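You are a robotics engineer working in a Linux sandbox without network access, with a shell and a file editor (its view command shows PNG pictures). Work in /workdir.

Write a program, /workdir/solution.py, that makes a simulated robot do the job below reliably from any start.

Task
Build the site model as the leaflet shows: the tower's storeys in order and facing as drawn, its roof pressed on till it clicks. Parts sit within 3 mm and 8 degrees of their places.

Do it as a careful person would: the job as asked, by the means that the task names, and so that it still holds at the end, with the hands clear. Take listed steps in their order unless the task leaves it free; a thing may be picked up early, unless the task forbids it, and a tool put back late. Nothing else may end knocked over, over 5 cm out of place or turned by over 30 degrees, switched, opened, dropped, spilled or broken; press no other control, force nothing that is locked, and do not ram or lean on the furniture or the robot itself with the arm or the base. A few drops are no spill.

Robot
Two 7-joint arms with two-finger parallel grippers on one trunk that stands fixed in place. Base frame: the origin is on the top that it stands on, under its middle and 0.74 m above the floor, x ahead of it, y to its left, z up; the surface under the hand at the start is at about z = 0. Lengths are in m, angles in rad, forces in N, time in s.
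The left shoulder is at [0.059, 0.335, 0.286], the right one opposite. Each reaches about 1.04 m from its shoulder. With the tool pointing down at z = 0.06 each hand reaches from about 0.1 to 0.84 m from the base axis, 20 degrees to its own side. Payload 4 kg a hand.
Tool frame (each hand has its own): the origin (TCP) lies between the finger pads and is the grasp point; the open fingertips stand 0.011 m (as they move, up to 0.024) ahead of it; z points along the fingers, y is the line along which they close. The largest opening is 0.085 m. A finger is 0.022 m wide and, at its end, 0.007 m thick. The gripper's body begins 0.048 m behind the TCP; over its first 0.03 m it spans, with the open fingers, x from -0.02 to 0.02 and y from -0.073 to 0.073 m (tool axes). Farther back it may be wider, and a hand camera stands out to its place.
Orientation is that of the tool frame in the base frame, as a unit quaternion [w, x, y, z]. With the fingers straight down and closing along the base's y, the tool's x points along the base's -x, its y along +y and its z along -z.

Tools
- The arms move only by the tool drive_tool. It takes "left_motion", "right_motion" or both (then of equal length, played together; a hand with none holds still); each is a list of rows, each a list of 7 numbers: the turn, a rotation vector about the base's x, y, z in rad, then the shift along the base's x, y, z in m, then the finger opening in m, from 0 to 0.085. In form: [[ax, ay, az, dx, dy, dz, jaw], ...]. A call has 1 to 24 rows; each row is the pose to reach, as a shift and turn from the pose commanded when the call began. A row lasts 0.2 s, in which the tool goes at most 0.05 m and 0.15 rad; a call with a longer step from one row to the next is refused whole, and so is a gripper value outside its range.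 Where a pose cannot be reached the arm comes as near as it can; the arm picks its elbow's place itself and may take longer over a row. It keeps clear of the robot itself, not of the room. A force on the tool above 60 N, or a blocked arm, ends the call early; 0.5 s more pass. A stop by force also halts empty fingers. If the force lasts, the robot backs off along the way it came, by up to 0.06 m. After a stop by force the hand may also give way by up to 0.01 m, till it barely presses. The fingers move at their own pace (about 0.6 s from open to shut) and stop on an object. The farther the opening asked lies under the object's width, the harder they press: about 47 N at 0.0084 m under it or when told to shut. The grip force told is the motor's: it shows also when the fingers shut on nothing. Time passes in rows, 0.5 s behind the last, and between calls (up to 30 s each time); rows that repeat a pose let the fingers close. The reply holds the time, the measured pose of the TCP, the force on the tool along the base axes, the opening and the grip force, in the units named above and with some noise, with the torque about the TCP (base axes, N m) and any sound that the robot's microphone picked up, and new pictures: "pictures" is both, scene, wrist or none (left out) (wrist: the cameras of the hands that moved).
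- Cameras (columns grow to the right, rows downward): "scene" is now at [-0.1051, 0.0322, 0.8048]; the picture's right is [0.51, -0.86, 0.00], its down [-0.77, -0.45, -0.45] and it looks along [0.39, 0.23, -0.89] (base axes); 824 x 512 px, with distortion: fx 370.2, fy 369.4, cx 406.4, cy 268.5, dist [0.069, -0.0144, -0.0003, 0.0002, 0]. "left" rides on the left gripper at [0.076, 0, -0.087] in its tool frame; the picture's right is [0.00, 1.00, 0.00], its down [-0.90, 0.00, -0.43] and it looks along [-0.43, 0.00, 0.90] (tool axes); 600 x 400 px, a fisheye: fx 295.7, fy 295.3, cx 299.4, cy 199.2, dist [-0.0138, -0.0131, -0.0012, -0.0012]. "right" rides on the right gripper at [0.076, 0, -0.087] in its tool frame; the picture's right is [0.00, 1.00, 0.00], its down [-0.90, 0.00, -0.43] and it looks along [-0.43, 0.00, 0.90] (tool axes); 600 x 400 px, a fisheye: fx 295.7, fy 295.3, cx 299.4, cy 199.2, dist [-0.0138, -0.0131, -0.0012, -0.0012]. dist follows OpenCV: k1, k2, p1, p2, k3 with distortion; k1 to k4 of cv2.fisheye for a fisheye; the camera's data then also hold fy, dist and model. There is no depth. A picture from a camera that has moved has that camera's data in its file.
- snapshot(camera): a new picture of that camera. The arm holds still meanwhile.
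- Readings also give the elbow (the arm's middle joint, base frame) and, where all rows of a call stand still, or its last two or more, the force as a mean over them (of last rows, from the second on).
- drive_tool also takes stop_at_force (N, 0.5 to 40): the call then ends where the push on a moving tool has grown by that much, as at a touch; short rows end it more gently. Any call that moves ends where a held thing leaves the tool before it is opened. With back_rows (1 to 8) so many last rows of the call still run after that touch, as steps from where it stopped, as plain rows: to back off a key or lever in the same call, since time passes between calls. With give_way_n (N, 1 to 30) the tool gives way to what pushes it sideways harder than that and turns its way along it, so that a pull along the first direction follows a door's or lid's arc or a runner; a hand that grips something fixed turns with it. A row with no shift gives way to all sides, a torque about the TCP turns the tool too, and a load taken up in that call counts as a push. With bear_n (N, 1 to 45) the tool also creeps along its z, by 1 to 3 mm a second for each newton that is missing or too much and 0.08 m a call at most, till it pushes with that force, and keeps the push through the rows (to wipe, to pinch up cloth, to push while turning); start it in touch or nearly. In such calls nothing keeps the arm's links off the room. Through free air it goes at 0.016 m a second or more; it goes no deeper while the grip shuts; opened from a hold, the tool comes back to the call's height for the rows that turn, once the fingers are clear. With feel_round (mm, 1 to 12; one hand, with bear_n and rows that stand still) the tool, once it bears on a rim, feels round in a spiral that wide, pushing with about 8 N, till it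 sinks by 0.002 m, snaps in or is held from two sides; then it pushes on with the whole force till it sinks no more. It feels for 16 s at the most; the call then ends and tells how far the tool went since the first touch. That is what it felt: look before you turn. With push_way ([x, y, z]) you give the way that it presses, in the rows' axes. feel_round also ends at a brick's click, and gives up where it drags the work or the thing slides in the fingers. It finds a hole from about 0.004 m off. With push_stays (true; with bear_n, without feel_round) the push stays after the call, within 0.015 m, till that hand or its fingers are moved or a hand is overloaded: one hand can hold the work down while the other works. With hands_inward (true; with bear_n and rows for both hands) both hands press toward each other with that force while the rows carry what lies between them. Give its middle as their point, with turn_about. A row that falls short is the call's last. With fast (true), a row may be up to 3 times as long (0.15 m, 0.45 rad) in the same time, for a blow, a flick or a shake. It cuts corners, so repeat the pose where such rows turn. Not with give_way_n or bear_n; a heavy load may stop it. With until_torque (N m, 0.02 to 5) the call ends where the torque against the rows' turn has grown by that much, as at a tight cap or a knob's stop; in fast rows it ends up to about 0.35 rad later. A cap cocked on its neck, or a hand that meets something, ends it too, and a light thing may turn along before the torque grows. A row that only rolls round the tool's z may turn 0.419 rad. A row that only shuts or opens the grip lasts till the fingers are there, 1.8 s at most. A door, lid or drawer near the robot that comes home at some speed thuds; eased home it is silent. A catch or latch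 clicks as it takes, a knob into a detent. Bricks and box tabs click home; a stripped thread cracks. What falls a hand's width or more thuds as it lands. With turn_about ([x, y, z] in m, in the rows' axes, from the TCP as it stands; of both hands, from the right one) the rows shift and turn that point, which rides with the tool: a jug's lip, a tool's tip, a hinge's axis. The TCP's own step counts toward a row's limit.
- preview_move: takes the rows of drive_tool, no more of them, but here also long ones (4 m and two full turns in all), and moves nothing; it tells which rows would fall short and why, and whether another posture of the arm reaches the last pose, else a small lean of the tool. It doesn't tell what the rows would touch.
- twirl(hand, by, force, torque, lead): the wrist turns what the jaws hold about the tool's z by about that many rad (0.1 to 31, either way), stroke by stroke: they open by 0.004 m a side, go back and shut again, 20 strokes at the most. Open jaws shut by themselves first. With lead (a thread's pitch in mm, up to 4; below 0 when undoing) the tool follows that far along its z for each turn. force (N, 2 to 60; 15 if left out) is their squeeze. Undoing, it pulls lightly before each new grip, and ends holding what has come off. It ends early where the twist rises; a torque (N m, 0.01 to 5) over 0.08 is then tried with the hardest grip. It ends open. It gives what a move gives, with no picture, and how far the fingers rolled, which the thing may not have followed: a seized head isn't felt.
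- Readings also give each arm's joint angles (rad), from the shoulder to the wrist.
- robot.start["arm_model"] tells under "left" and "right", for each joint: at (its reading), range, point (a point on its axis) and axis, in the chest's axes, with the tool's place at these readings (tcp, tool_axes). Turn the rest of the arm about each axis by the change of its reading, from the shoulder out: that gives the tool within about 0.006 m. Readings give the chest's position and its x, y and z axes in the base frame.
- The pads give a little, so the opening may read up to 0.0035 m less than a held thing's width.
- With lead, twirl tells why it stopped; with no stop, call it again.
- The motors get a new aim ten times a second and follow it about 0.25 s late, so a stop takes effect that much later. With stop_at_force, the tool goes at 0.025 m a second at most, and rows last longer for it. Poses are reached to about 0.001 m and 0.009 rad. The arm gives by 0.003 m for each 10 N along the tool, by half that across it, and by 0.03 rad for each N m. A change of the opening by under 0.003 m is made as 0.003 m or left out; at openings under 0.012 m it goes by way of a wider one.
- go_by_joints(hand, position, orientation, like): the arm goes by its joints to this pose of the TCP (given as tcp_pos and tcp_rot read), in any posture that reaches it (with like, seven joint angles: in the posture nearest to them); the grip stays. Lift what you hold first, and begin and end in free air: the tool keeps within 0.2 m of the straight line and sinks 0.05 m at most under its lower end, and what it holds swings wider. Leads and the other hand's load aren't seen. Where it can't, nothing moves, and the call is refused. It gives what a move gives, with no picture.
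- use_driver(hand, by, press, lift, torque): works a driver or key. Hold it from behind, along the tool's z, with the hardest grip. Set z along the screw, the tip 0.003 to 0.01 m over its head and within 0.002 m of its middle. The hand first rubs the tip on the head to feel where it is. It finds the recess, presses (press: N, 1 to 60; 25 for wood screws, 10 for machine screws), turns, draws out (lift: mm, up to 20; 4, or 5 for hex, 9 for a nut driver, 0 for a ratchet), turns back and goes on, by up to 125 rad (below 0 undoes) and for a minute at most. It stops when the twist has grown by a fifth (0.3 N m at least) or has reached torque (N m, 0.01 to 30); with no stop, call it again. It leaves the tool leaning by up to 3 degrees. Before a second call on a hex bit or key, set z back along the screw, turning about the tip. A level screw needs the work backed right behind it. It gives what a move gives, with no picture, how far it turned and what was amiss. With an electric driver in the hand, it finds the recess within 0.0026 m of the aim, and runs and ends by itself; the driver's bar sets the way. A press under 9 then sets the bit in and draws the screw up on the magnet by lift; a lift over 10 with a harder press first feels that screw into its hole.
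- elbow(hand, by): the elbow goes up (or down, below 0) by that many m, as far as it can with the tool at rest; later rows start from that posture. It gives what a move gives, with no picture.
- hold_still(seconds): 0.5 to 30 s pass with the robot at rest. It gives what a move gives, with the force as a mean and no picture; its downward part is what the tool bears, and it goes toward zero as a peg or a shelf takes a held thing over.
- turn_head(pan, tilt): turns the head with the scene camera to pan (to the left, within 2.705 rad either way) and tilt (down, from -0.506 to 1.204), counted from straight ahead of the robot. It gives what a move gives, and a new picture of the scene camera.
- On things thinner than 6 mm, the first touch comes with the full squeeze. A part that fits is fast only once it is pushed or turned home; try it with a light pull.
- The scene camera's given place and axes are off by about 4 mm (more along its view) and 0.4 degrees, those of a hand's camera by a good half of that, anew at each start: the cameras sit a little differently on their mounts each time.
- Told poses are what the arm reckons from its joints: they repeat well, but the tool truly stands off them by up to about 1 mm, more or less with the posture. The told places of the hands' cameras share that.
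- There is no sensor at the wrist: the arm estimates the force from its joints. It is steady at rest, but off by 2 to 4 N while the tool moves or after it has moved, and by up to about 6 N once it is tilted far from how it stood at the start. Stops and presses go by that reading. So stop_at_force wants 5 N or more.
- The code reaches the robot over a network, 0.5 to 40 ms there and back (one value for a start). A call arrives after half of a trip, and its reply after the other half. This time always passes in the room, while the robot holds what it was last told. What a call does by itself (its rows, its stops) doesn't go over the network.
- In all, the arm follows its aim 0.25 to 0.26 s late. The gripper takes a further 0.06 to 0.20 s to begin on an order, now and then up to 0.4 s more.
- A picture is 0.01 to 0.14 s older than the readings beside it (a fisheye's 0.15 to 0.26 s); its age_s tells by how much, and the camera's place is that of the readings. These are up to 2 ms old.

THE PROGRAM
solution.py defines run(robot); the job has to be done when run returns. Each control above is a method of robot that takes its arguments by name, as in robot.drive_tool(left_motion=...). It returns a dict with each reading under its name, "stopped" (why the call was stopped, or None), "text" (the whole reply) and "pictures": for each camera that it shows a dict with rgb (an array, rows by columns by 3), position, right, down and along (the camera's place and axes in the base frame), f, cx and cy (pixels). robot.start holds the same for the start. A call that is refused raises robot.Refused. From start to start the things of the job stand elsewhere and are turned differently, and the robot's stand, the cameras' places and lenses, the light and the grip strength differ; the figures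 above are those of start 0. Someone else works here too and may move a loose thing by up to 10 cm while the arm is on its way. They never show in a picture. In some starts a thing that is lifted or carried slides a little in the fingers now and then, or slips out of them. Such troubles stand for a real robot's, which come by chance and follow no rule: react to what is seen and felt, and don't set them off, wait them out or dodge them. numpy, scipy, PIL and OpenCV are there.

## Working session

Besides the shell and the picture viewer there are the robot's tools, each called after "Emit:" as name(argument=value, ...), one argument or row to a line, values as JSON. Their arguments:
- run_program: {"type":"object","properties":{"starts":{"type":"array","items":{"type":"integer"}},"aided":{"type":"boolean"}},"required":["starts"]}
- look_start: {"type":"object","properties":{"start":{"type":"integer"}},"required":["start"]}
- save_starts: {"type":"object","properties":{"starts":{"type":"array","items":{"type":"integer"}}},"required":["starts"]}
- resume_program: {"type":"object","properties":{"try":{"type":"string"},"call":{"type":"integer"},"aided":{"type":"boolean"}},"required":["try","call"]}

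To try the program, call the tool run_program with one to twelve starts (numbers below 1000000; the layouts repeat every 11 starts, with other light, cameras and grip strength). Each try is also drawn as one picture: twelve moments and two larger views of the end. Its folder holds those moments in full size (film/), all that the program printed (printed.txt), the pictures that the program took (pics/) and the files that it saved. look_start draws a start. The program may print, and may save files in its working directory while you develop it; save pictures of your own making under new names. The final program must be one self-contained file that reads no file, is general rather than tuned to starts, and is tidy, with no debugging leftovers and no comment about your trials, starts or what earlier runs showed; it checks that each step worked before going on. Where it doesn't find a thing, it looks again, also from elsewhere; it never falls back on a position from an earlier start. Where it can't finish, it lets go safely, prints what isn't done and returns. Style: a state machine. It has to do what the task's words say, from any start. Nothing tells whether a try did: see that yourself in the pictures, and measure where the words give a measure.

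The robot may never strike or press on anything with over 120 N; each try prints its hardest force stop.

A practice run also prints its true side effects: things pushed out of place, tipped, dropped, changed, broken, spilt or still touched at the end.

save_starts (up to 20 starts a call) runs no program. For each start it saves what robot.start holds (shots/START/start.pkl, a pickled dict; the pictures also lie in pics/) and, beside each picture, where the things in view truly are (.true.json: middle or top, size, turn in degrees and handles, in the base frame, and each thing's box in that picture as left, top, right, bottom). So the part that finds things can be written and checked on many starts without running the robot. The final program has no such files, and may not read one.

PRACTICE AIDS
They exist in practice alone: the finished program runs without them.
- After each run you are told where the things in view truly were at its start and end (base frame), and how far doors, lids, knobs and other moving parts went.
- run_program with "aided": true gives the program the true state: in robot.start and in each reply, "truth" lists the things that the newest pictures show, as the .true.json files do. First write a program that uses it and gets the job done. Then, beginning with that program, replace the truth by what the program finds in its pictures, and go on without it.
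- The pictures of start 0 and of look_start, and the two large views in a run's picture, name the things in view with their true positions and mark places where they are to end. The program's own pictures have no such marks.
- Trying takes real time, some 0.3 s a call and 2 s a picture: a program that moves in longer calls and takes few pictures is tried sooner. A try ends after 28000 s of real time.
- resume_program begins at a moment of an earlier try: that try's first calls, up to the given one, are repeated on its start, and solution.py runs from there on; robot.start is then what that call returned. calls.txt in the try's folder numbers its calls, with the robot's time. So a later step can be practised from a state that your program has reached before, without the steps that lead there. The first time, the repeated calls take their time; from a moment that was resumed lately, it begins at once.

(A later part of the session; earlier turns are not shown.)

```bash
cd /workdir && cat src/i_find.py src/k_site.py
```

```text
# ------------------------------------------------------------------ finding things

def spots(views, colour, xs, ys, z, size):
    """Places on a level at which the views show a patch of a colour, the clearest first."""
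    cell = 0.004
    grid = np.stack(np.meshgrid(np.arange(*xs, cell), np.arange(*ys, cell), [z], indexing='ij'), -1)[:, :, 0]
    shares = []
    for view in views:
        pixels = view.project(grid)
        share = cv2.GaussianBlur(view.read(view.paint(colour) * view.free(), pixels), (0, 0), 0.3 * size / cell)
        shares.append(share)
    shares = np.sort(shares, axis=0)[::-1][:3]
    share = shares.mean(0).astype(np.float32)
    reach = int(size / cell) | 1
    peaks = (share == cv2.dilate(share, np.ones((reach, reach)))) & (shares[0] > 0.2)
    return grid[peaks][np.argsort(-share[peaks])]


def best_fits(views, shape, poses, covs, others=(), count=3, apart=0.25):
    """Fit the shape from the few poses whose colours agree best with the views; the best fit comes first."""
    agreed, _ = fill(views, shape, poses)
    fits, open_ = [], agreed > 0.6 * agreed.max()
    while open_.any() and len(fits) < count:
        k = np.argmax(np.where(open_, agreed, -np.inf))
        estimate = fit(views, shape, Estimate(poses[k], covs[k]), others)
        fits.append(rated(views, shape, estimate))
        open_ &= ((np.linalg.norm(poses[:, :3, :3] - poses[k, :3, :3], axis=(1, 2)) > apart)
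                  | (np.abs(poses[:, 2, 3] - poses[k, 2, 3]) > 4 * MM))
    return fits


def rated(views, shape, estimate):
    agreed, possible = fill(views, shape, estimate.pose[None])
    estimate.agreed, estimate.colour = agreed[0], agreed[0] / max(possible[0], 1e-9)
    return estimate


def best_of(fits):
    """The fit that explains the most colour and has its edges in the right places."""
    most = max([estimate.agreed for estimate in fits] + [1e-9])
    return max(fits, key=lambda estimate: estimate.match + 0.6 * estimate.agreed / most, default=None)


def find_plate(views, shape, others=()):
    """The plate, wherever the views show it, or None."""
    fits = []
    for spot in spots(views, 'river', (-0.1, 0.8), (-0.8, 0.8), PLATE_TOP, 0.1)[:5]:
        bearings = turn(np.arange(0, 360, 10)[:, None] * DEG * Z)
        offsets = box(np.arange(-60, 61, 10), (-6, 4, 14), (0,)) * MM
        poses = frame(spot + offsets @ np.swapaxes(bearings, 1, 2), bearings[:, None]).reshape(-1, 4, 4)
        covs = np.broadcast_to(spread((8, 8, 4), (0.7, 0.7, 4)), (len(poses), 6, 6))
        fits += best_fits(views, shape, poses, covs, others, count=1)
    best = best_of(fits)
    return best if best and best.match > 0.3 and best.colour > 0.3 and best.support > 30 else None


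class Bench:
    """The table with the board and the plate on it, and what stands around them."""

    LEAN = 28 * DEG
    STRIPS = np.arange(-0.5, 0.51, 0.1)

    def __init__(self, plate):
        self.plate = plate
        self.board = plate.pose @ frame(np.array([37, 0, -PLATE_SIZE[2]]) * MM)
        self.feet = np.full(len(self.STRIPS), BOARD_SIZE[0] / 2 * MM + 0.025)

    @property
    def table(self):
        return self.board[2, 3] - BOARD_SIZE[2] * MM

    def _leaflet_frames(self, feet, strip):
        return self.board @ frame(np.stack(np.broadcast_arrays(feet, strip, -BOARD_SIZE[2] * MM), 1), turn(Y * self.LEAN))

    def off_plate(self, point):
        """How far a point lies beyond the plate's edge, as seen from above."""
        return (np.abs(carry(inverse(self.plate.pose), point)[:2]) - np.array(PLATE_SIZE[:2]) / 2 * MM).max()

    def off_board(self, points):
        """How far points lie beyond the board's edges, along its x and y."""
        return np.abs(carry(inverse(self.board), points)[..., :2]) - np.array(BOARD_SIZE[:2]) / 2 * MM

    def measure(self, views, others):
        self.board = fit(views, board_shape(), Estimate(self.board, spread((8, 8, 0.3), (0.05, 0.05, 2))), others).pose
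        self._measure_leaflets(views)

    def _measure_leaflets(self, views):
        """Find, strip by strip, at which distance the print on the leaning leaflets agrees between the views."""
        feet = BOARD_SIZE[0] / 2 * MM + np.arange(0.01, 0.16, 0.002)
        sheet = box((0,), np.linspace(-0.05, 0.05, 26), np.linspace(0.01, 0.17, 36))
        prints = [cv2.GaussianBlur(view.rgb.min(2), (0, 0), 1.5) - cv2.GaussianBlur(view.rgb.min(2), (0, 0), 8)
                  for view in views]
        found = np.full(len(self.STRIPS), np.inf)
        for k, strip in enumerate(self.STRIPS):
            points = carry(self._leaflet_frames(feet, strip), sheet)
            pixels = [view.project(points) for view in views]
            seen = [view.read(view.free(), at) for view, at in zip(views, pixels)]
            ink = [view.read(image, at) for view, image, at in zip(views, prints, pixels)]
            agreement, weight = np.zeros(len(feet)), 0.0
            for a, b in combinations(range(len(views)), 2):
                both = seen[a] * seen[b]
                if both.mean() > 0.3:
                    agreement += both.mean() * (both * ink[a] * ink[b]).sum(1) / np.sqrt(
                        (both * ink[a] ** 2).sum(1) * (both * ink[b] ** 2).sum(1) + 1e-6)
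                    weight += both.mean()
            if weight and agreement.max() / weight > 0.4:
                found[k] = feet[np.argmax(agreement)]
        if np.isfinite(found).any():
            self.feet = np.where(np.isfinite(found), found, found.min())

    def open_ground(self, point):
        """Whether a part could lie there: not in a leaflet's picture, nor beyond the trays."""
        x, y, _ = carry(inverse(self.board), point)
        return abs(y) < 0.56 and x < self.feet[np.argmin(np.abs(self.STRIPS - y))]

    def supports(self, point):
        """What a part near a point may rest on: (its lean, the height of its lowest point, whether that is sure)."""
        level = np.eye(3)
        on_plate, beyond, local = self.off_plate(point), self.off_board(point), carry(inverse(self.board), point)
        options = [(level, self.plate.pose[2, 3] + 3 * MM, False)] if on_plate < 0.012 else []
        if on_plate > -0.02 and beyond.max() < 0.015:
            options.append((level, self.board[2, 3], True))
        if on_plate > -0.02 and beyond.max() > -0.015:
            options.append((level, self.table, True))
        for k in np.flatnonzero((beyond > -0.015) & (beyond.max() < 0.045) & (on_plate > -0.02)):
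            edge = np.cross(Z, self.board[:3, k] * np.sign(local[k]))
            options += [(turn(edge * lean * DEG), self.table, False) for lean in (11, 22)]
        return options

    def sunk(self, points):
        """How deep a body, given by points on its edges, lies in table or board; below 0 it floats."""
        in_board = np.minimum(self.board[2, 3] - points[:, 2], -self.off_board(points).max(1))
        return np.maximum(self.table - points[:, 2], in_board).max()

    def small_blocks(self):
        blocks = (Blocks.of((-900, 900), (-1200, 1200), (-100, -BOARD_SIZE[2]))
                  + Blocks.of((-125, 125), (-330, 330), (-BOARD_SIZE[2], 0)))
        for y in (-165, -220, -275):
            blocks += Blocks.of((-105, -90), (y - 8, y + 8), (0, 9.5))
        return blocks.at(self.board) + plate_blocks().at(self.plate.pose)

    def large_blocks(self):
        """The leaflets, the trays and the side walls."""
        blocks = Blocks.of((-7, 60), (-55, 55), (-30, 312)).at(self._leaflet_frames(self.feet, self.STRIPS))
        for side in (-1, 1):
            blocks += Blocks.of((-10, 400), (side * 490, side * 760), (-20, 62), 0, self.board)
            blocks += Blocks.of((-600, 600), (side * 765, side * 900), (-20, 1500), 0, self.board)
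        return blocks


def find_part(views, kind, spot, bench, others, guesses=()):
    """The part of a kind that the views show near a spot, or None. Guesses are estimates to try as well."""
    fits = [rated(views, kind.shape, fit(views, kind.shape, guess, others)) for guess in guesses]
    offsets = box(np.arange(-15, 16, 5), np.arange(-15, 16, 5), (0,)) * MM
    for rests in (kind.rests[:1], kind.rests[1:]):
        poses, covs = [], []
        for rest, (lean, floor, sure) in product(rests, bench.supports(spot)):
            upright = rest[2, 2] > 0.99
            if upright and kind.least_view and lean[2, 2] < 1:
                continue
            bearings = np.arange(0, 360 / len(kind.twins) if upright else 360, 10 if upright else 15)
            axes = lean @ turn(bearings[:, None] * DEG * Z) @ rest
            poses.append(kind.lying(axes[:, None], *(spot + offsets).T[:2], floor).reshape(-1, 4, 4))
            cov = spread((4, 4, 1), (1, 1, 7)) if sure and upright else spread((4, 4, 3), (7, 7, 8))
            covs.append(np.broadcast_to(cov, (len(poses[-1]), 6, 6)))
        fits += best_fits(views, kind.shape, np.concatenate(poses), np.concatenate(covs), others, count=5)
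        best = best_of(fits)
        if best and best.match > 0.66 and best.colour > 0.55:
            break
    best = best and settled(views, kind.shape, best, bench, others)
    return best if best and best.match > 0.42 and best.colour > 0.3 and best.support > 8 else None


def settled(views, shape, estimate, bench, others):
    """One picture tells distance poorly: let the part rest on its support, if that fits about as well."""
    middle, sunk = carry(estimate.pose, shape.middle), bench.sunk(carry(estimate.pose, shape.edge_at))
    if abs(sunk) < MM or bench.off_plate(middle) < 0:
        return estimate
    sight = unit(middle - views[0].eye)
    resting = Estimate(shifted(estimate.pose, sight * sunk / min(sight[2], -0.5)), spread((2, 2, 0.3), (1, 1, 3)))
    again = rated(views, shape, fit(views, shape, resting, others))
    return again if again.match > estimate.match - 0.15 else estimate


# ------------------------------------------------------------------ what is known

class Thing:
    """One part. Its estimate is told in the tool frame while an arm holds it; place is set once it is built in."""

    def __init__(self, kind, estimate):
        self.kind, self.estimate = kind, estimate
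        self.holder = self.place = None
        self.regrips = 0


class Site:
    """The bench and the parts on it, as far as the pictures have shown them."""

    def __init__(self, chains):
        self.kinds, self.steps, self.plate_shape = make_kinds(), leaflet_steps(), plate_shape()
        self.posts = [(chain.pedestal()[:1].shape(), np.eye(4)) for chain in chains]
        self.bench, self.things = None, []

    def pose_of(self, thing):
        if thing.place:
            return self.bench.plate.pose @ thing.place.pose
        return thing.holder.tool @ thing.estimate.pose if thing.holder else thing.estimate.pose

    def middle_of(self, thing):
        return carry(self.pose_of(thing), thing.kind.shape.middle)

    def bodies(self, without=None):
        """All that may hide something else from a camera."""
        plate = [] if without is self.bench else [(self.plate_shape, self.bench.plate.pose)]
        return plate + [(thing.kind.shape, self.pose_of(thing)) for thing in self.things if thing is not without]

    def open_places(self):
        """The places that are still empty, step by step."""
        filled = [thing.place for thing in self.things]
        return list(filter(None, ([place for place in step if place not in filled] for step in self.steps)))

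    def loose(self, name=None):
        return [thing for thing in self.things
                if not thing.place and not thing.holder and (name is None or thing.kind is self.kinds[name])]

    def lacking(self, name):
        """Of how many parts of a kind the whereabouts are not known."""
        wanted = sum(place.kind == name for step in self.steps for place in step)
        return wanted - sum(thing.kind is self.kinds[name] for thing in self.things)

    def sight_plate(self, view, doubt=spread((2, 2, 0.8), (0.2, 0.2, 1))):
        """The plate as this view shows it, or None. It is loose, so it is sought anew if it has moved."""
        others, known = self.bodies(self.bench), self.bench.plate
        estimate = fit([view], self.plate_shape, Estimate(known.pose, doubt), others)
        if estimate.match < 0.55:
            found = find_plate([view], self.plate_shape, others)
            if found:
                again = fit([view], self.plate_shape, Estimate(levelled(found.pose, known.pose[2, 3]), doubt), others)
                estimate = max(estimate, again, key=lambda each: each.support)
        if estimate.match < 0.45 or estimate.support < 25:
            return None
        self.bench.plate = Estimate(levelled(estimate.pose, known.pose[2, 3]), known.cov)
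        return estimate

    def nearest(self, views, point, count=3):
        """The few views that show a point best."""
        around = point + box((-0.015, 0.015), (-0.015, 0.015), (0,))
        worth = [(view.read(view.free(), view.project(around)) * ~view.blocked(around, self.posts)).mean() ** 2
                 / np.linalg.norm(view.eye - point) for view in views]
        return [views[k] for k in np.argsort(worth)[::-1][:count] if worth[k] >= 0.4 * max(worth)]

    def hunt(self, views):
        """Look in the views for all parts whose whereabouts are not known; the white ones last."""
        for name in sorted(self.kinds, key=lambda name: self.kinds[name].colour == 'white'):
            if self.lacking(name):
                fits = sorted(self._candidates(name, views), key=lambda estimate: -estimate.match - estimate.colour)
                self.things += [Thing(self.kinds[name], estimate) for estimate in fits[:self.lacking(name)]]

    def _candidates(self, name, views):
        """Fits of a kind at the patches of its colour; a white part gives itself away by terrace or windows."""
        kind, bench = self.kinds[name], self.bench
        x, y, z = bench.board[:3, 3]
        white, fits = kind.colour == 'white', []
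        taken = [self.middle_of(thing) for thing in self.things if white or thing.kind is kind]
        for colour, size in ([('lime', 0.02), ('dark', 0.03)] if white else [(kind.colour, 0.03)]):
            tried = 0
            for spot in spots(views, colour, (x - 0.48, x + 0.3), (y - 0.56, y + 0.56), z + 0.015, size):
                if tried >= 8 or sum(estimate.match > 0.66 for estimate in fits) >= self.lacking(name):
                    break
                if (not bench.open_ground(spot) or (colour == 'lime' and bench.off_plate(spot) < 5 * MM)
                        or any(np.linalg.norm((spot - middle)[:2]) < (0.032 if white else 0.022) for middle in taken)):
                    continue
                tried += 1
                estimate = find_part(self.nearest(views, spot), kind, spot, bench, self.bodies())
                if estimate:
                    middle = carry(estimate.pose, kind.shape.middle)
                    if all(np.linalg.norm(middle - other) > 0.02 for other in taken):
                        fits.append(estimate)
                        taken.append(middle)
        return fits

    def sight(self, thing, view, guesses=()):
        """Bring a loose thing's pose up to date from a view, or forget the thing. Tells whether it was there."""
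        kind, known = thing.kind, thing.estimate
        estimate = find_part([view], kind, self.middle_of(thing), self.bench, self.bodies(thing),
                             [known.loosened(spread(1, 2)), *guesses])
        if estimate is None:
            self.things.remove(thing)
            return False
        twins = estimate.pose @ kind.twins
        estimate.pose = twins[np.argmin(np.linalg.norm((twins - known.pose)[:, :3, :3], axis=(1, 2)))]
        thing.estimate = estimate
        return True

    def confirm(self, thing, view):
        """Sharpen a loose thing's pose on a view from close by. Tells whether it lies as it was thought to."""
        shape, known = thing.kind.shape, thing.estimate
        estimate = rated([view], shape, fit([view], shape, known.loosened(spread(0.7, 1)), self.bodies(thing)))
        there = estimate.match > 0.33 and estimate.colour > -0.25
        if there:
            thing.estimate = estimate
        return there

    def shows(self, view, thing):
        """Whether a view has a good look at the spot where a thing is thought to be."""
        points = carry(self.pose_of(thing), thing.kind.shape.skin_at[::8])
        visible = view.read(view.free(), view.project(points)) * ~view.blocked(points, self.bodies(thing) + self.posts)
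        return visible.mean() > 0.8 and np.linalg.norm(view.eye - self.middle_of(thing)) < 0.3

    def review(self, view, without=None):
        """Check the loose things that a view shows well, and look for those that are gone."""
        for thing in self.loose():
            if thing is not without and self.shows(view, thing):
                still = fit([view], thing.kind.shape, Estimate(thing.estimate.pose, spread(2, 2)), self.bodies(thing))
                if still.match < 0.45:
                    self.sight(thing, view)
        self.hunt([view])

    def sight_held(self, thing, view):
        """The held thing as a view shows it. It counts as having slid in the fingers only if that fits much better."""
        tool, shape = thing.holder.tool, thing.kind.shape
        gripped = thing.estimate.moved(tool)
        estimate = fit([view], shape, gripped.loosened(spread((0, 0, 0.8), 0)))
        if estimate.match < 0.8:
            pad = Z * (fingertip(thing.holder.opening) - 10 * MM)
            cov = Estimate(np.eye(4), spread((2.5, 1, 2.5), (1, 5, 1))).moved(tool).cov
            swings = [tool @ frame(pad, turn(Y * angle * DEG)) @ frame(-pad) @ thing.estimate.pose
                      for angle in (0, -10, 10, -22, 22)]
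            slid = max((fit([view], shape, Estimate(shifted(pose, -Z * drop * MM), cov))
                        for pose in swings for drop in (0, 4, 9)), key=lambda each: each.match * each.support)
            if slid.match > estimate.match + 0.12 and slid.support > estimate.support:
                estimate = slid
                thing.estimate = slid.loosened(spread(0.3, 0.3)).moved(inverse(tool))
        return estimate

    def in_place(self, thing, view):
        """Whether a view shows a built-in thing sitting at its place."""
        goal = (self.sight_plate(view) or self.bench.plate).pose @ thing.place.pose
        estimate = fit([view], thing.kind.shape, Estimate(goal, spread(1.2, 1.5)), self.bodies(thing))
        off = difference(estimate.pose, goal)
        off[2] -= np.clip(off[2], 0, thing.place.proud)
        return (estimate.match > 0.5 and estimate.support > 8
                and np.linalg.norm(off[:3]) < 2.5 * MM and np.linalg.norm(off[3:]) < 5 * DEG)

    def unbuild(self, thing, view):
        """A thing is not at its place after all: it is caught on the way there, or lies somewhere else."""
        pose, entry = self.pose_of(thing), thing.place.entry
        thing.estimate, thing.place = Estimate(pose, spread(2, 4)), None
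        self.sight(thing, view, [Estimate(shifted(pose, Z * height), spread(2, 3))
                                 for height in np.arange(4 * MM, entry + 4 * MM, 4 * MM)])
        self.hunt([view])
```

```bash
cd /workdir && cat src/l_crew.py src/h_plan.py src/j_drive.py
```

```text
# ------------------------------------------------------------------ both arms

class Move:
    """One carry of a thing: by which arm and grip, from which twin of its pose, and where to.

    The goal is told in the plate's frame if there is a place, else in the base frame.
    """

    def __init__(self, thing, arm, index, twin, place, goal, cost):
        self.thing, self.kind, self.arm, self.cost = thing, thing.kind, arm, cost
        self.grip, self.width = thing.kind.grips[0][index], thing.kind.grips[1][index]
        self.twin, self.place, self.goal = twin, place, goal

    @property
    def pick(self):
        return self.thing.estimate.pose @ self.twin @ self.grip


class Crew:
    """The two arms, of which one works while the other is parked: their ways, their views and their grips."""

    HEADROOM = 0.068
    SWITCH = 1.2

    def __init__(self, robot):
        self.arms = [Arm(robot, name) for name in ('left', 'right')]
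        self.site = Site([arm.chain for arm in self.arms])
        self.arm = None

    def other(self, arm):
        return self.arms[arm is self.arms[0]]

    def room(self, arm, *without):
        """The room for an arm. While it is not the working arm, the one that is counts as parked."""
        site, other = self.site, self.other(arm)
        tool, angles = other.tool, other.angles[None]
        if other is self.arm:
            tool = self.parking(other)
            angles = other.chain.solve(tool[None])[0]
        small = site.bench.small_blocks() if site.bench else Blocks.of((-2000, 2000), (-2000, 2000), (-100, 0))
        for thing in site.things:
            if thing not in without and not thing.holder:
                small += thing.kind.blocks.at(site.pose_of(thing))
        large = (head_blocks() + other.chain.pedestal() + other.chain.links(angles).at(np.eye(4), 0.015)
                 + Blocks.of((-100, 100), (-80, 80), (-310, 25), 50, tool))
        return Room(arm.chain, small, large + site.bench.large_blocks() if site.bench else large, arm.shunned)

    def route(self, arm, goal, jaw):
        """A clear way for the hand, with what it holds, while its fingers go to a new opening; or None."""
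        hand = hand_blocks(min(arm.opening, WIDEST))
        if arm.held:
            hand += arm.held.kind.blocks.at(arm.held.estimate.pose)
        elif abs(jaw - arm.opening) > 5 * MM:
            hand += hand_blocks(jaw)[:12]
        return self.room(arm).route(arm.angles, arm.tool, goal, hand, self.HEADROOM if self.site.bench else 0.2)

    def travel(self, arm, goal, jaw=None):
        """Take the hand to a pose in free air. Tells whether there was a way."""
        legs = self.route(arm, goal, jaw or arm.jaw)
        if legs:
            arm.jaw = jaw or arm.jaw
            arm.follow(legs, 0.03 if arm.held else 0.045)
        return bool(legs)

    def parking(self, arm):
        """A pose high up and to the arm's own side, as far as the walls allow."""
        foot = arm.chain.foot
        middle = self.site.bench.board[1, 3] if self.site.bench else -foot[1]
        aside = np.clip(1.7 * foot[1], middle - 0.62, middle + 0.62) - foot[1]
        bearing = np.arcsin(aside / 0.3)
        return frame(foot + (0.3 * np.cos(bearing), aside, 0.45), turn(Z * bearing) @ turn(X * np.pi))

    def park(self, arm):
        goal = self.parking(arm)
        if np.linalg.norm(difference(goal, arm.tool)[:3]) > 0.02 and not self.travel(arm, goal):
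            raise Trouble(f'the {arm.name} arm has no clear way to park')

    def use(self, arm):
        """Make this arm the working one, with its camera calibrated. Gives the views that this took."""
        if arm is not self.arm:
            self.park(self.other(arm))
            self.arm = arm
        return [] if arm.calibrated else self.calibrate_camera()

    def look_at(self, point, distance, bearing=None):
        """A view of a point from above, in a list; it is empty if the hand cannot get there.

        bearing, counted from the arm's own direction, is the side of the hand on which the camera should be.
        """
        arm, room = self.arm, self.room(self.arm)
        yaw, pitch, roll = box(np.arange(-180, 180, 15), np.arange(-45, 31, 15), (-20, 0, 20)).T * DEG
        axes = turn(yaw[:, None] * Z) @ turn(pitch[:, None] * Y) @ turn((roll + np.pi)[:, None] * X)
        sight = axes @ unit(np.array([-0.3, 0, 0.95]))
        tools = frame(point - distance * sight - axes @ CAMERA, axes)
        angles, slack, room_left = room.check(tools, hand_blocks(WIDEST), 0.014)
        cost = (3 * np.arccos(-sight[:, 2]) ** 2 + ramp(slack, 0.3, 0) + np.abs(roll)
                + 0.25 * np.abs(angles - arm.chain.solve(arm.tool[None])[0]).max(1))
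        if bearing is not None:
            cost += 2 * (1 - np.cos(yaw - bearing - np.arctan2(*(point - arm.chain.foot)[1::-1])))
        cost[(room_left < 0.014) | (tools[:, 2, 3] < self.HEADROOM + 0.025)] = np.inf
        for k in np.argsort(cost)[:4]:
            if np.isfinite(cost[k]) and self.travel(arm, tools[k], WIDEST):
                return [arm.look()]
        return []

    def calibrate_camera(self):
        """Look at the plate from three sides to learn how the working arm's camera sits on its mount."""
        arm, site = self.arm, self.site
        views, fits = [], []
        side = np.sign(np.cross(site.bench.plate.pose[:3, 3] - arm.chain.foot, arm.tool[:3, 0])[2]) or 1
        for bearing, distance in ((1.7, 0.3), (0, 0.27), (-1.7, 0.3), (-0.8, 0.34), (0.8, 0.34)):
            for view in self.look_at(site.bench.plate.pose[:3, 3], distance, side * bearing) if len(views) < 3 else []:
                if site.sight_plate(view, spread(5, 2)):
                    views.append(view)
                    fits.append(site.sight_plate(view, spread(5, 2)))
        if len(views) < 2 or not all(fits):
            raise Trouble('the plate is not in sight')
        arm.mount, pose = calibrate(views, fits)
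        arm.calibrated = True
        site.bench.plate = Estimate(levelled(pose, pose[2, 3]), spread(0.5, 0.1))
        for view in views:
            view.remount(arm.mount)
        return views

    def plan(self, things, places):
        """The best move toward filling the hardest of the places, by way of a regrip if need be."""
        kind, plate = things[0].kind, self.site.bench.plate.pose
        picks, puts, moves = {}, {place: {} for place in places}, {place: [] for place in places}
        for arm in (self.arm, self.other(self.arm)):
            here = arm.chain.solve(arm.tool[None])[0]
            for thing in things:
                cost, twins = grip_costs(self.room(arm, thing), kind, thing.estimate.pose, FINGER_GAP, here=here)
                picks[arm, thing] = cost + self.SWITCH * (arm is not self.arm), twins
            room = self.room(arm, *things)
            for place in places:
                cost, goals = grip_costs(room, kind, plate @ place.pose, RELEASE_GAP, max(HOVER, place.entry + 0.02))
                puts[place][arm] = cost + view_costs(kind) + kind.grips[2]
                for thing in things:
                    pick, twins = picks[arm, thing]
                    total = pick + puts[place][arm]
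                    k = np.argmin(total)
                    moves[place].append(Move(thing, arm, k, twins[k], place, place.pose @ goals[k], total[k]))
            best = max((min(moves[place], key=lambda move: move.cost) for place in places), key=lambda move: move.cost)
            if best.cost < 3.5:
                break
        if best.cost > 6:
            regrips = [move for thing in things for move in self.regrips(thing, picks, puts[best.place])]
            best = min([best] + regrips, key=lambda move: move.cost)
        if not np.isfinite(best.cost):
            raise Trouble(f'there is no way to take the {places[0].kind}')
        return best

    def pressing(self, roof):
        """An arm, and a tool pose in the roof's frame that sets its fingertips on both sides of the mast."""
        yaw, pitch, _ = box(np.arange(0, 360, 90), np.arange(-32, 33, 8), (0,)).T * DEG
        axes = turn(yaw[:, None] * Z) @ turn(pitch[:, None] * Y) @ turn(X * np.pi)
        edges = 11 * MM * np.sign(pitch)[:, None] * X + fingertip(STRADDLE) * Z
        tools = frame(ROOF_TOP * MM * Z - np.einsum('nij,nj->ni', axes, edges), axes)
        pose = self.site.pose_of(roof)
        for arm in (self.arm, self.other(self.arm)):
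            costs = holding_costs(self.room(arm, roof), pose[None], tools, np.full(len(tools), STRADDLE), 0)[0]
            costs += 0.15 * np.abs(arm.chain.solve(pose @ tools)[0] - arm.angles).max(1)
            if np.isfinite(costs.min()):
                return arm, tools[np.argmin(costs)]
        raise Trouble('there is no way to press the roof')

    def regrips(self, thing, picks, puts):
        """For each arm the best move that sets a thing down on a free spot, from where it can be taken better."""
        kind, upward = thing.kind, thing.estimate.pose[2, 2]
        stages = self.stages(thing, lying=upward < 0.7)
        onward = np.where(stages[:, 2, 2] > 0.99, 30.0, 40.0 if upward < -0.3 else np.inf)
        for arm, put in puts.items():
            costs = stage_costs(self.room(arm, thing), kind, stages, put, FINGER_GAP)
            onward = np.minimum(onward, costs.min(1) + self.SWITCH * (arm is not self.arm))
        for arm in puts:
            pick, twins = picks[arm, thing]
            total = stage_costs(self.room(arm, thing), kind, stages, pick + kind.grips[2], RELEASE_GAP) + onward[:, None]
            stage, k = np.unravel_index(np.argmin(total), total.shape)
            yield Move(thing, arm, k, twins[k], None, stages[stage], total[stage, k] + 1.5 + thing.regrips)

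    def stages(self, thing, lying):
        """Poses of a thing on a free, level spot that lies well for both arms: upright, and also lying if asked."""
        bench, kind = self.site.bench, thing.kind
        points = carry(bench.board, box(np.arange(-185, 126, 10), np.arange(-400, 401, 10), (0,)) * MM)
        beyond = bench.off_board(points).max(1)
        points[beyond > 0, 2] = bench.table
        points = points[np.abs(beyond) > 0.75 * kind.shape.radius + 5 * MM]
        room, probes = self.room(self.arm, thing), Blocks.rod(points + 0.02 * Z, points + 0.02 * Z, 0)
        free = np.minimum(probes.gaps(room.small[2:], 0.11), probes.gaps(room.large, 0.2) - 0.06)
        reach = np.linalg.norm(points[:, None, :2] - [arm.chain.foot[:2] for arm in self.arms], axis=2)
        spot = points[np.argmax(free - 0.3 * np.abs(reach.min(1) - 0.36) - 0.5 * np.maximum(reach.max(1) - 0.68, 0))]
        bearings = turn(np.arange(0, 360, 15)[:, None] * DEG * Z)
        return np.concatenate([kind.lying(bearings @ rest, *spot) for rest in kind.rests
                               if rest[2, 2] > 0.99 or (lying and abs(rest[2, 2]) < 0.1)])


# ------------------------------------------------------------------ choosing a grip

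STEEPEST = 62 * DEG
FINGER_GAP, RELEASE_GAP, SQUEEZE = 6.5 * MM, 3.5 * MM, 7 * MM
HOVER, STRADDLE = 0.05, 0.013


def opened(width, gap):
    return min(WIDEST, width + 2 * gap)


def holding_costs(room, poses, grips, widths, gap, rise=HOVER):
    """What it costs to hold a part at each pose by each grip, to open the fingers there by the gap and to rise."""
    tools = poses[:, None] @ grips
    costs = np.full(tools.shape[:2], np.inf)
    usable = (-tools[..., 2, 2] > np.cos(STEEPEST)) & (np.abs(tools[..., 2, 1]) < 0.55)
    for width in np.unique(widths):
        chosen = usable & (widths == width)
        if not chosen.any():
            continue
        low, shut = tools[chosen], hand_blocks(width)
        hand = shut[:1] + shut[2:3] + hand_blocks(opened(width, gap))
        slack, room_left = room.check(low, hand, 1.5 * MM)[1:]
        for height in np.linspace(rise, 0, int(rise / 0.055) + 2)[:-1]:
            live = room_left > 1.5 * MM
            if live.any():
                above = room.check(shifted(low[live], Z * height), hand, 1.5 * MM)
                slack[live], room_left[live] = np.minimum((slack[live], room_left[live]), above[1:])
        cost = (np.arccos(np.clip(-low[:, 2, 2], -1, 1)) ** 2 + 1.5 * ramp(slack, 0.2, 0)
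                + 3 * ramp(room_left, 4 * MM, 1.5 * MM) + 1.2 * ramp(room_left, 15 * MM, 3 * MM))
        for pose in room.shunned:
            cost += 4 * ((np.linalg.norm((low - pose)[:, :3, :3], axis=(1, 2)) < 0.5)
                         & (np.linalg.norm((low - pose)[:, :3, 3], axis=1) < 0.03))
        costs[chosen] = np.where(room_left > 1.5 * MM, cost, np.inf)
    return costs


def grip_costs(room, kind, pose, gap, rise=HOVER, here=None):
    """For each grip: its cost at the best of the pose's twins, and which twin that is."""
    twins = pose @ kind.twins
    costs = holding_costs(room, twins, *kind.grips[:2], gap, rise)
    usable = np.isfinite(costs)
    if here is not None and usable.any():
        costs[usable] += 0.15 * np.abs(room.chain.solve((twins[:, None] @ kind.grips[0])[usable])[0] - here).max(1)
    return costs.min(0), kind.twins[costs.argmin(0)]


def stage_costs(room, kind, stages, other_end, gap):
    """For each stage and grip: the cost of holding the part there, added to the grip's cost at its other end."""
    costs = np.full((len(stages), len(other_end)), np.inf)
    ways = np.c_[kind.grips[0][:, :3, 1:3].reshape(-1, 6).round(2), kind.grips[1]]
    bins = np.unique(ways, axis=0, return_inverse=True)[1].ravel()
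    order = np.lexsort((other_end, bins))
    rank = np.arange(len(order)) - np.searchsorted(bins[order], bins[order])
    rows = order[(rank < 6) & np.isfinite(other_end[order])]
    if len(rows):
        costs[:, rows] = holding_costs(room, stages, kind.grips[0][rows], kind.grips[1][rows], gap) + other_end[rows]
    return costs


def view_costs(kind):
    """How badly each grip lets the hand's camera see the part's foot."""
    grips = kind.grips[0]
    slant = np.arccos(unit(carry(grips, CAMERA) - kind.shape.middle)[:, 2])
    if kind.least_view:
        return np.where(slant > kind.least_view, ramp(slant, kind.least_view + 0.2, kind.least_view), np.inf)
    return 1.5 * ramp(slant, 60 * DEG, 90 * DEG)


# ------------------------------------------------------------------ driving an arm

class Trouble(Exception):
    """A step did not go as planned."""


class Slipped(Trouble):
    """The part has left the fingers."""


class Arm:
    """One arm with its hand and camera. Moves are given as poses of the tool in the base frame.

    The joints move in small steps, so the tool stands a little off its aim, differently after each call.
    Rows are therefore counted from base, the mean of what the last short moves have shown.
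    """

    def __init__(self, robot, name):
        self.robot, self.name, self.reading = robot, name, robot.start
        self.chain = Chain(robot.start['arm_model'][name], np.array(robot.start['chest position']))
        self.jaw = min(self.opening, WIDEST)
        self.mount, self.calibrated = np.eye(4), False
        self.held, self.shunned, self.snapped = None, [], False
        self.base, self.samples = self.tool, 1

    def read(self, what):
        return self.reading[f'{self.name}_{what}']

    @property
    def tool(self):
        return frame(self.read('tcp_pos'), Rotation.from_quat(np.roll(self.read('tcp_rot'), -1)).as_matrix())

    @property
    def angles(self):
        return np.array(self.read('joint angles'))

    @property
    def opening(self):
        return self.read('opening')

    def holds(self, width):
        return -4 * MM < self.opening - width < 3 * MM and self.read('grip_force') > 5

    def off(self, pose):
        return np.linalg.norm((pose - self.tool)[:3, 3])

    def view(self, picture):
        return View(picture, self.mount, (hand_shape(min(self.opening, WIDEST)), self.tool))

    def look(self):
        return self.view(self.robot.snapshot(camera=self.name)['pictures'][self.name])

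    def play(self, poses, **options):
        """One call of drive_tool through the poses. Tells why it stopped early, if it did."""
        rows = [[*map(float, np.roll(difference(pose, self.base), 3)), float(self.jaw)] for pose in poses]
        short = self.off(poses[-1]) < 0.03
        self.reading = self.robot.drive_tool(**{f'{self.name}_motion': rows}, **options)
        stopped = self.reading['stopped']
        self.samples = min(self.samples + 1, 4) if short and not stopped and self.off(poses[-1]) < 1.5 * MM else 1
        self.base = nudged(poses[-1], difference(self.tool, poses[-1]) / self.samples)
        self.snapped |= any(sound in str(self.reading.get('heard')) for sound in ('snap', 'click'))
        if stopped and 'left the tool' in stopped:
            raise Slipped('the part slipped out of the fingers')
        return stopped

    def rows(self, legs, step):
        """The legs of a way, cut into rows no longer than step, with a pause at each corner."""
        rows, last = [], self.tool
        for leg in legs:
            leg = np.concatenate([line(a, b, step / 4) for a, b in zip([last, *leg], leg)])
            count = len(rows)
            for pose, following in zip(leg, leg[1:]):
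                change = difference(following, last)
                if np.linalg.norm(change[:3]) > step or np.linalg.norm(change[3:]) > 0.14:
                    rows.append(pose)
                    last = pose
            last = leg[-1]
            rows += [last] * (1 + (len(rows) > count))
        return rows

    def follow(self, legs, step=0.04):
        """Move through free air along the legs, each a row of poses, and come to rest."""
        rows = self.rows(legs, step) + [legs[-1][-1]]
        while rows:
            batch = self.rows([rows[:1]], step)[:-1] + rows[:22]
            stopped = self.play(batch[:24])
            rows = rows[22 - max(0, len(batch) - 24):]
            miss = difference(batch[:24][-1], self.tool)
            if stopped or np.linalg.norm(miss[:3]) > 8 * MM or np.linalg.norm(miss[3:]) > 4 * DEG:
                raise Trouble(f'the {self.name} arm did not get through ({stopped or "it fell short"})')

    def go(self, goal, step=0.02):
        self.follow([goal[None]], step)

    def rise(self, height):
        """Straight up, as far as the arm can."""
        if height > 0:
            self.play(line(self.tool, shifted(self.tool, Z * height), 0.012))

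    def feel(self, goal, force, step=0.005):
        """Move straight to the goal, but stop at a touch and ease off. Tells whether it touched."""
        way = line(self.tool, goal, max(step, self.off(goal) / 21))[1:]
        if self.play(way[-24:], stop_at_force=force):
            return True
        pressing = self.off(goal) > 2 * MM
        if pressing:
            self.play([shifted(self.tool, (self.tool - goal)[:3, 3])] * 2)
        return pressing

    def set_jaw(self, opening):
        self.jaw = float(np.clip(opening, 0, WIDEST))
        self.play([self.base] * 2)
```

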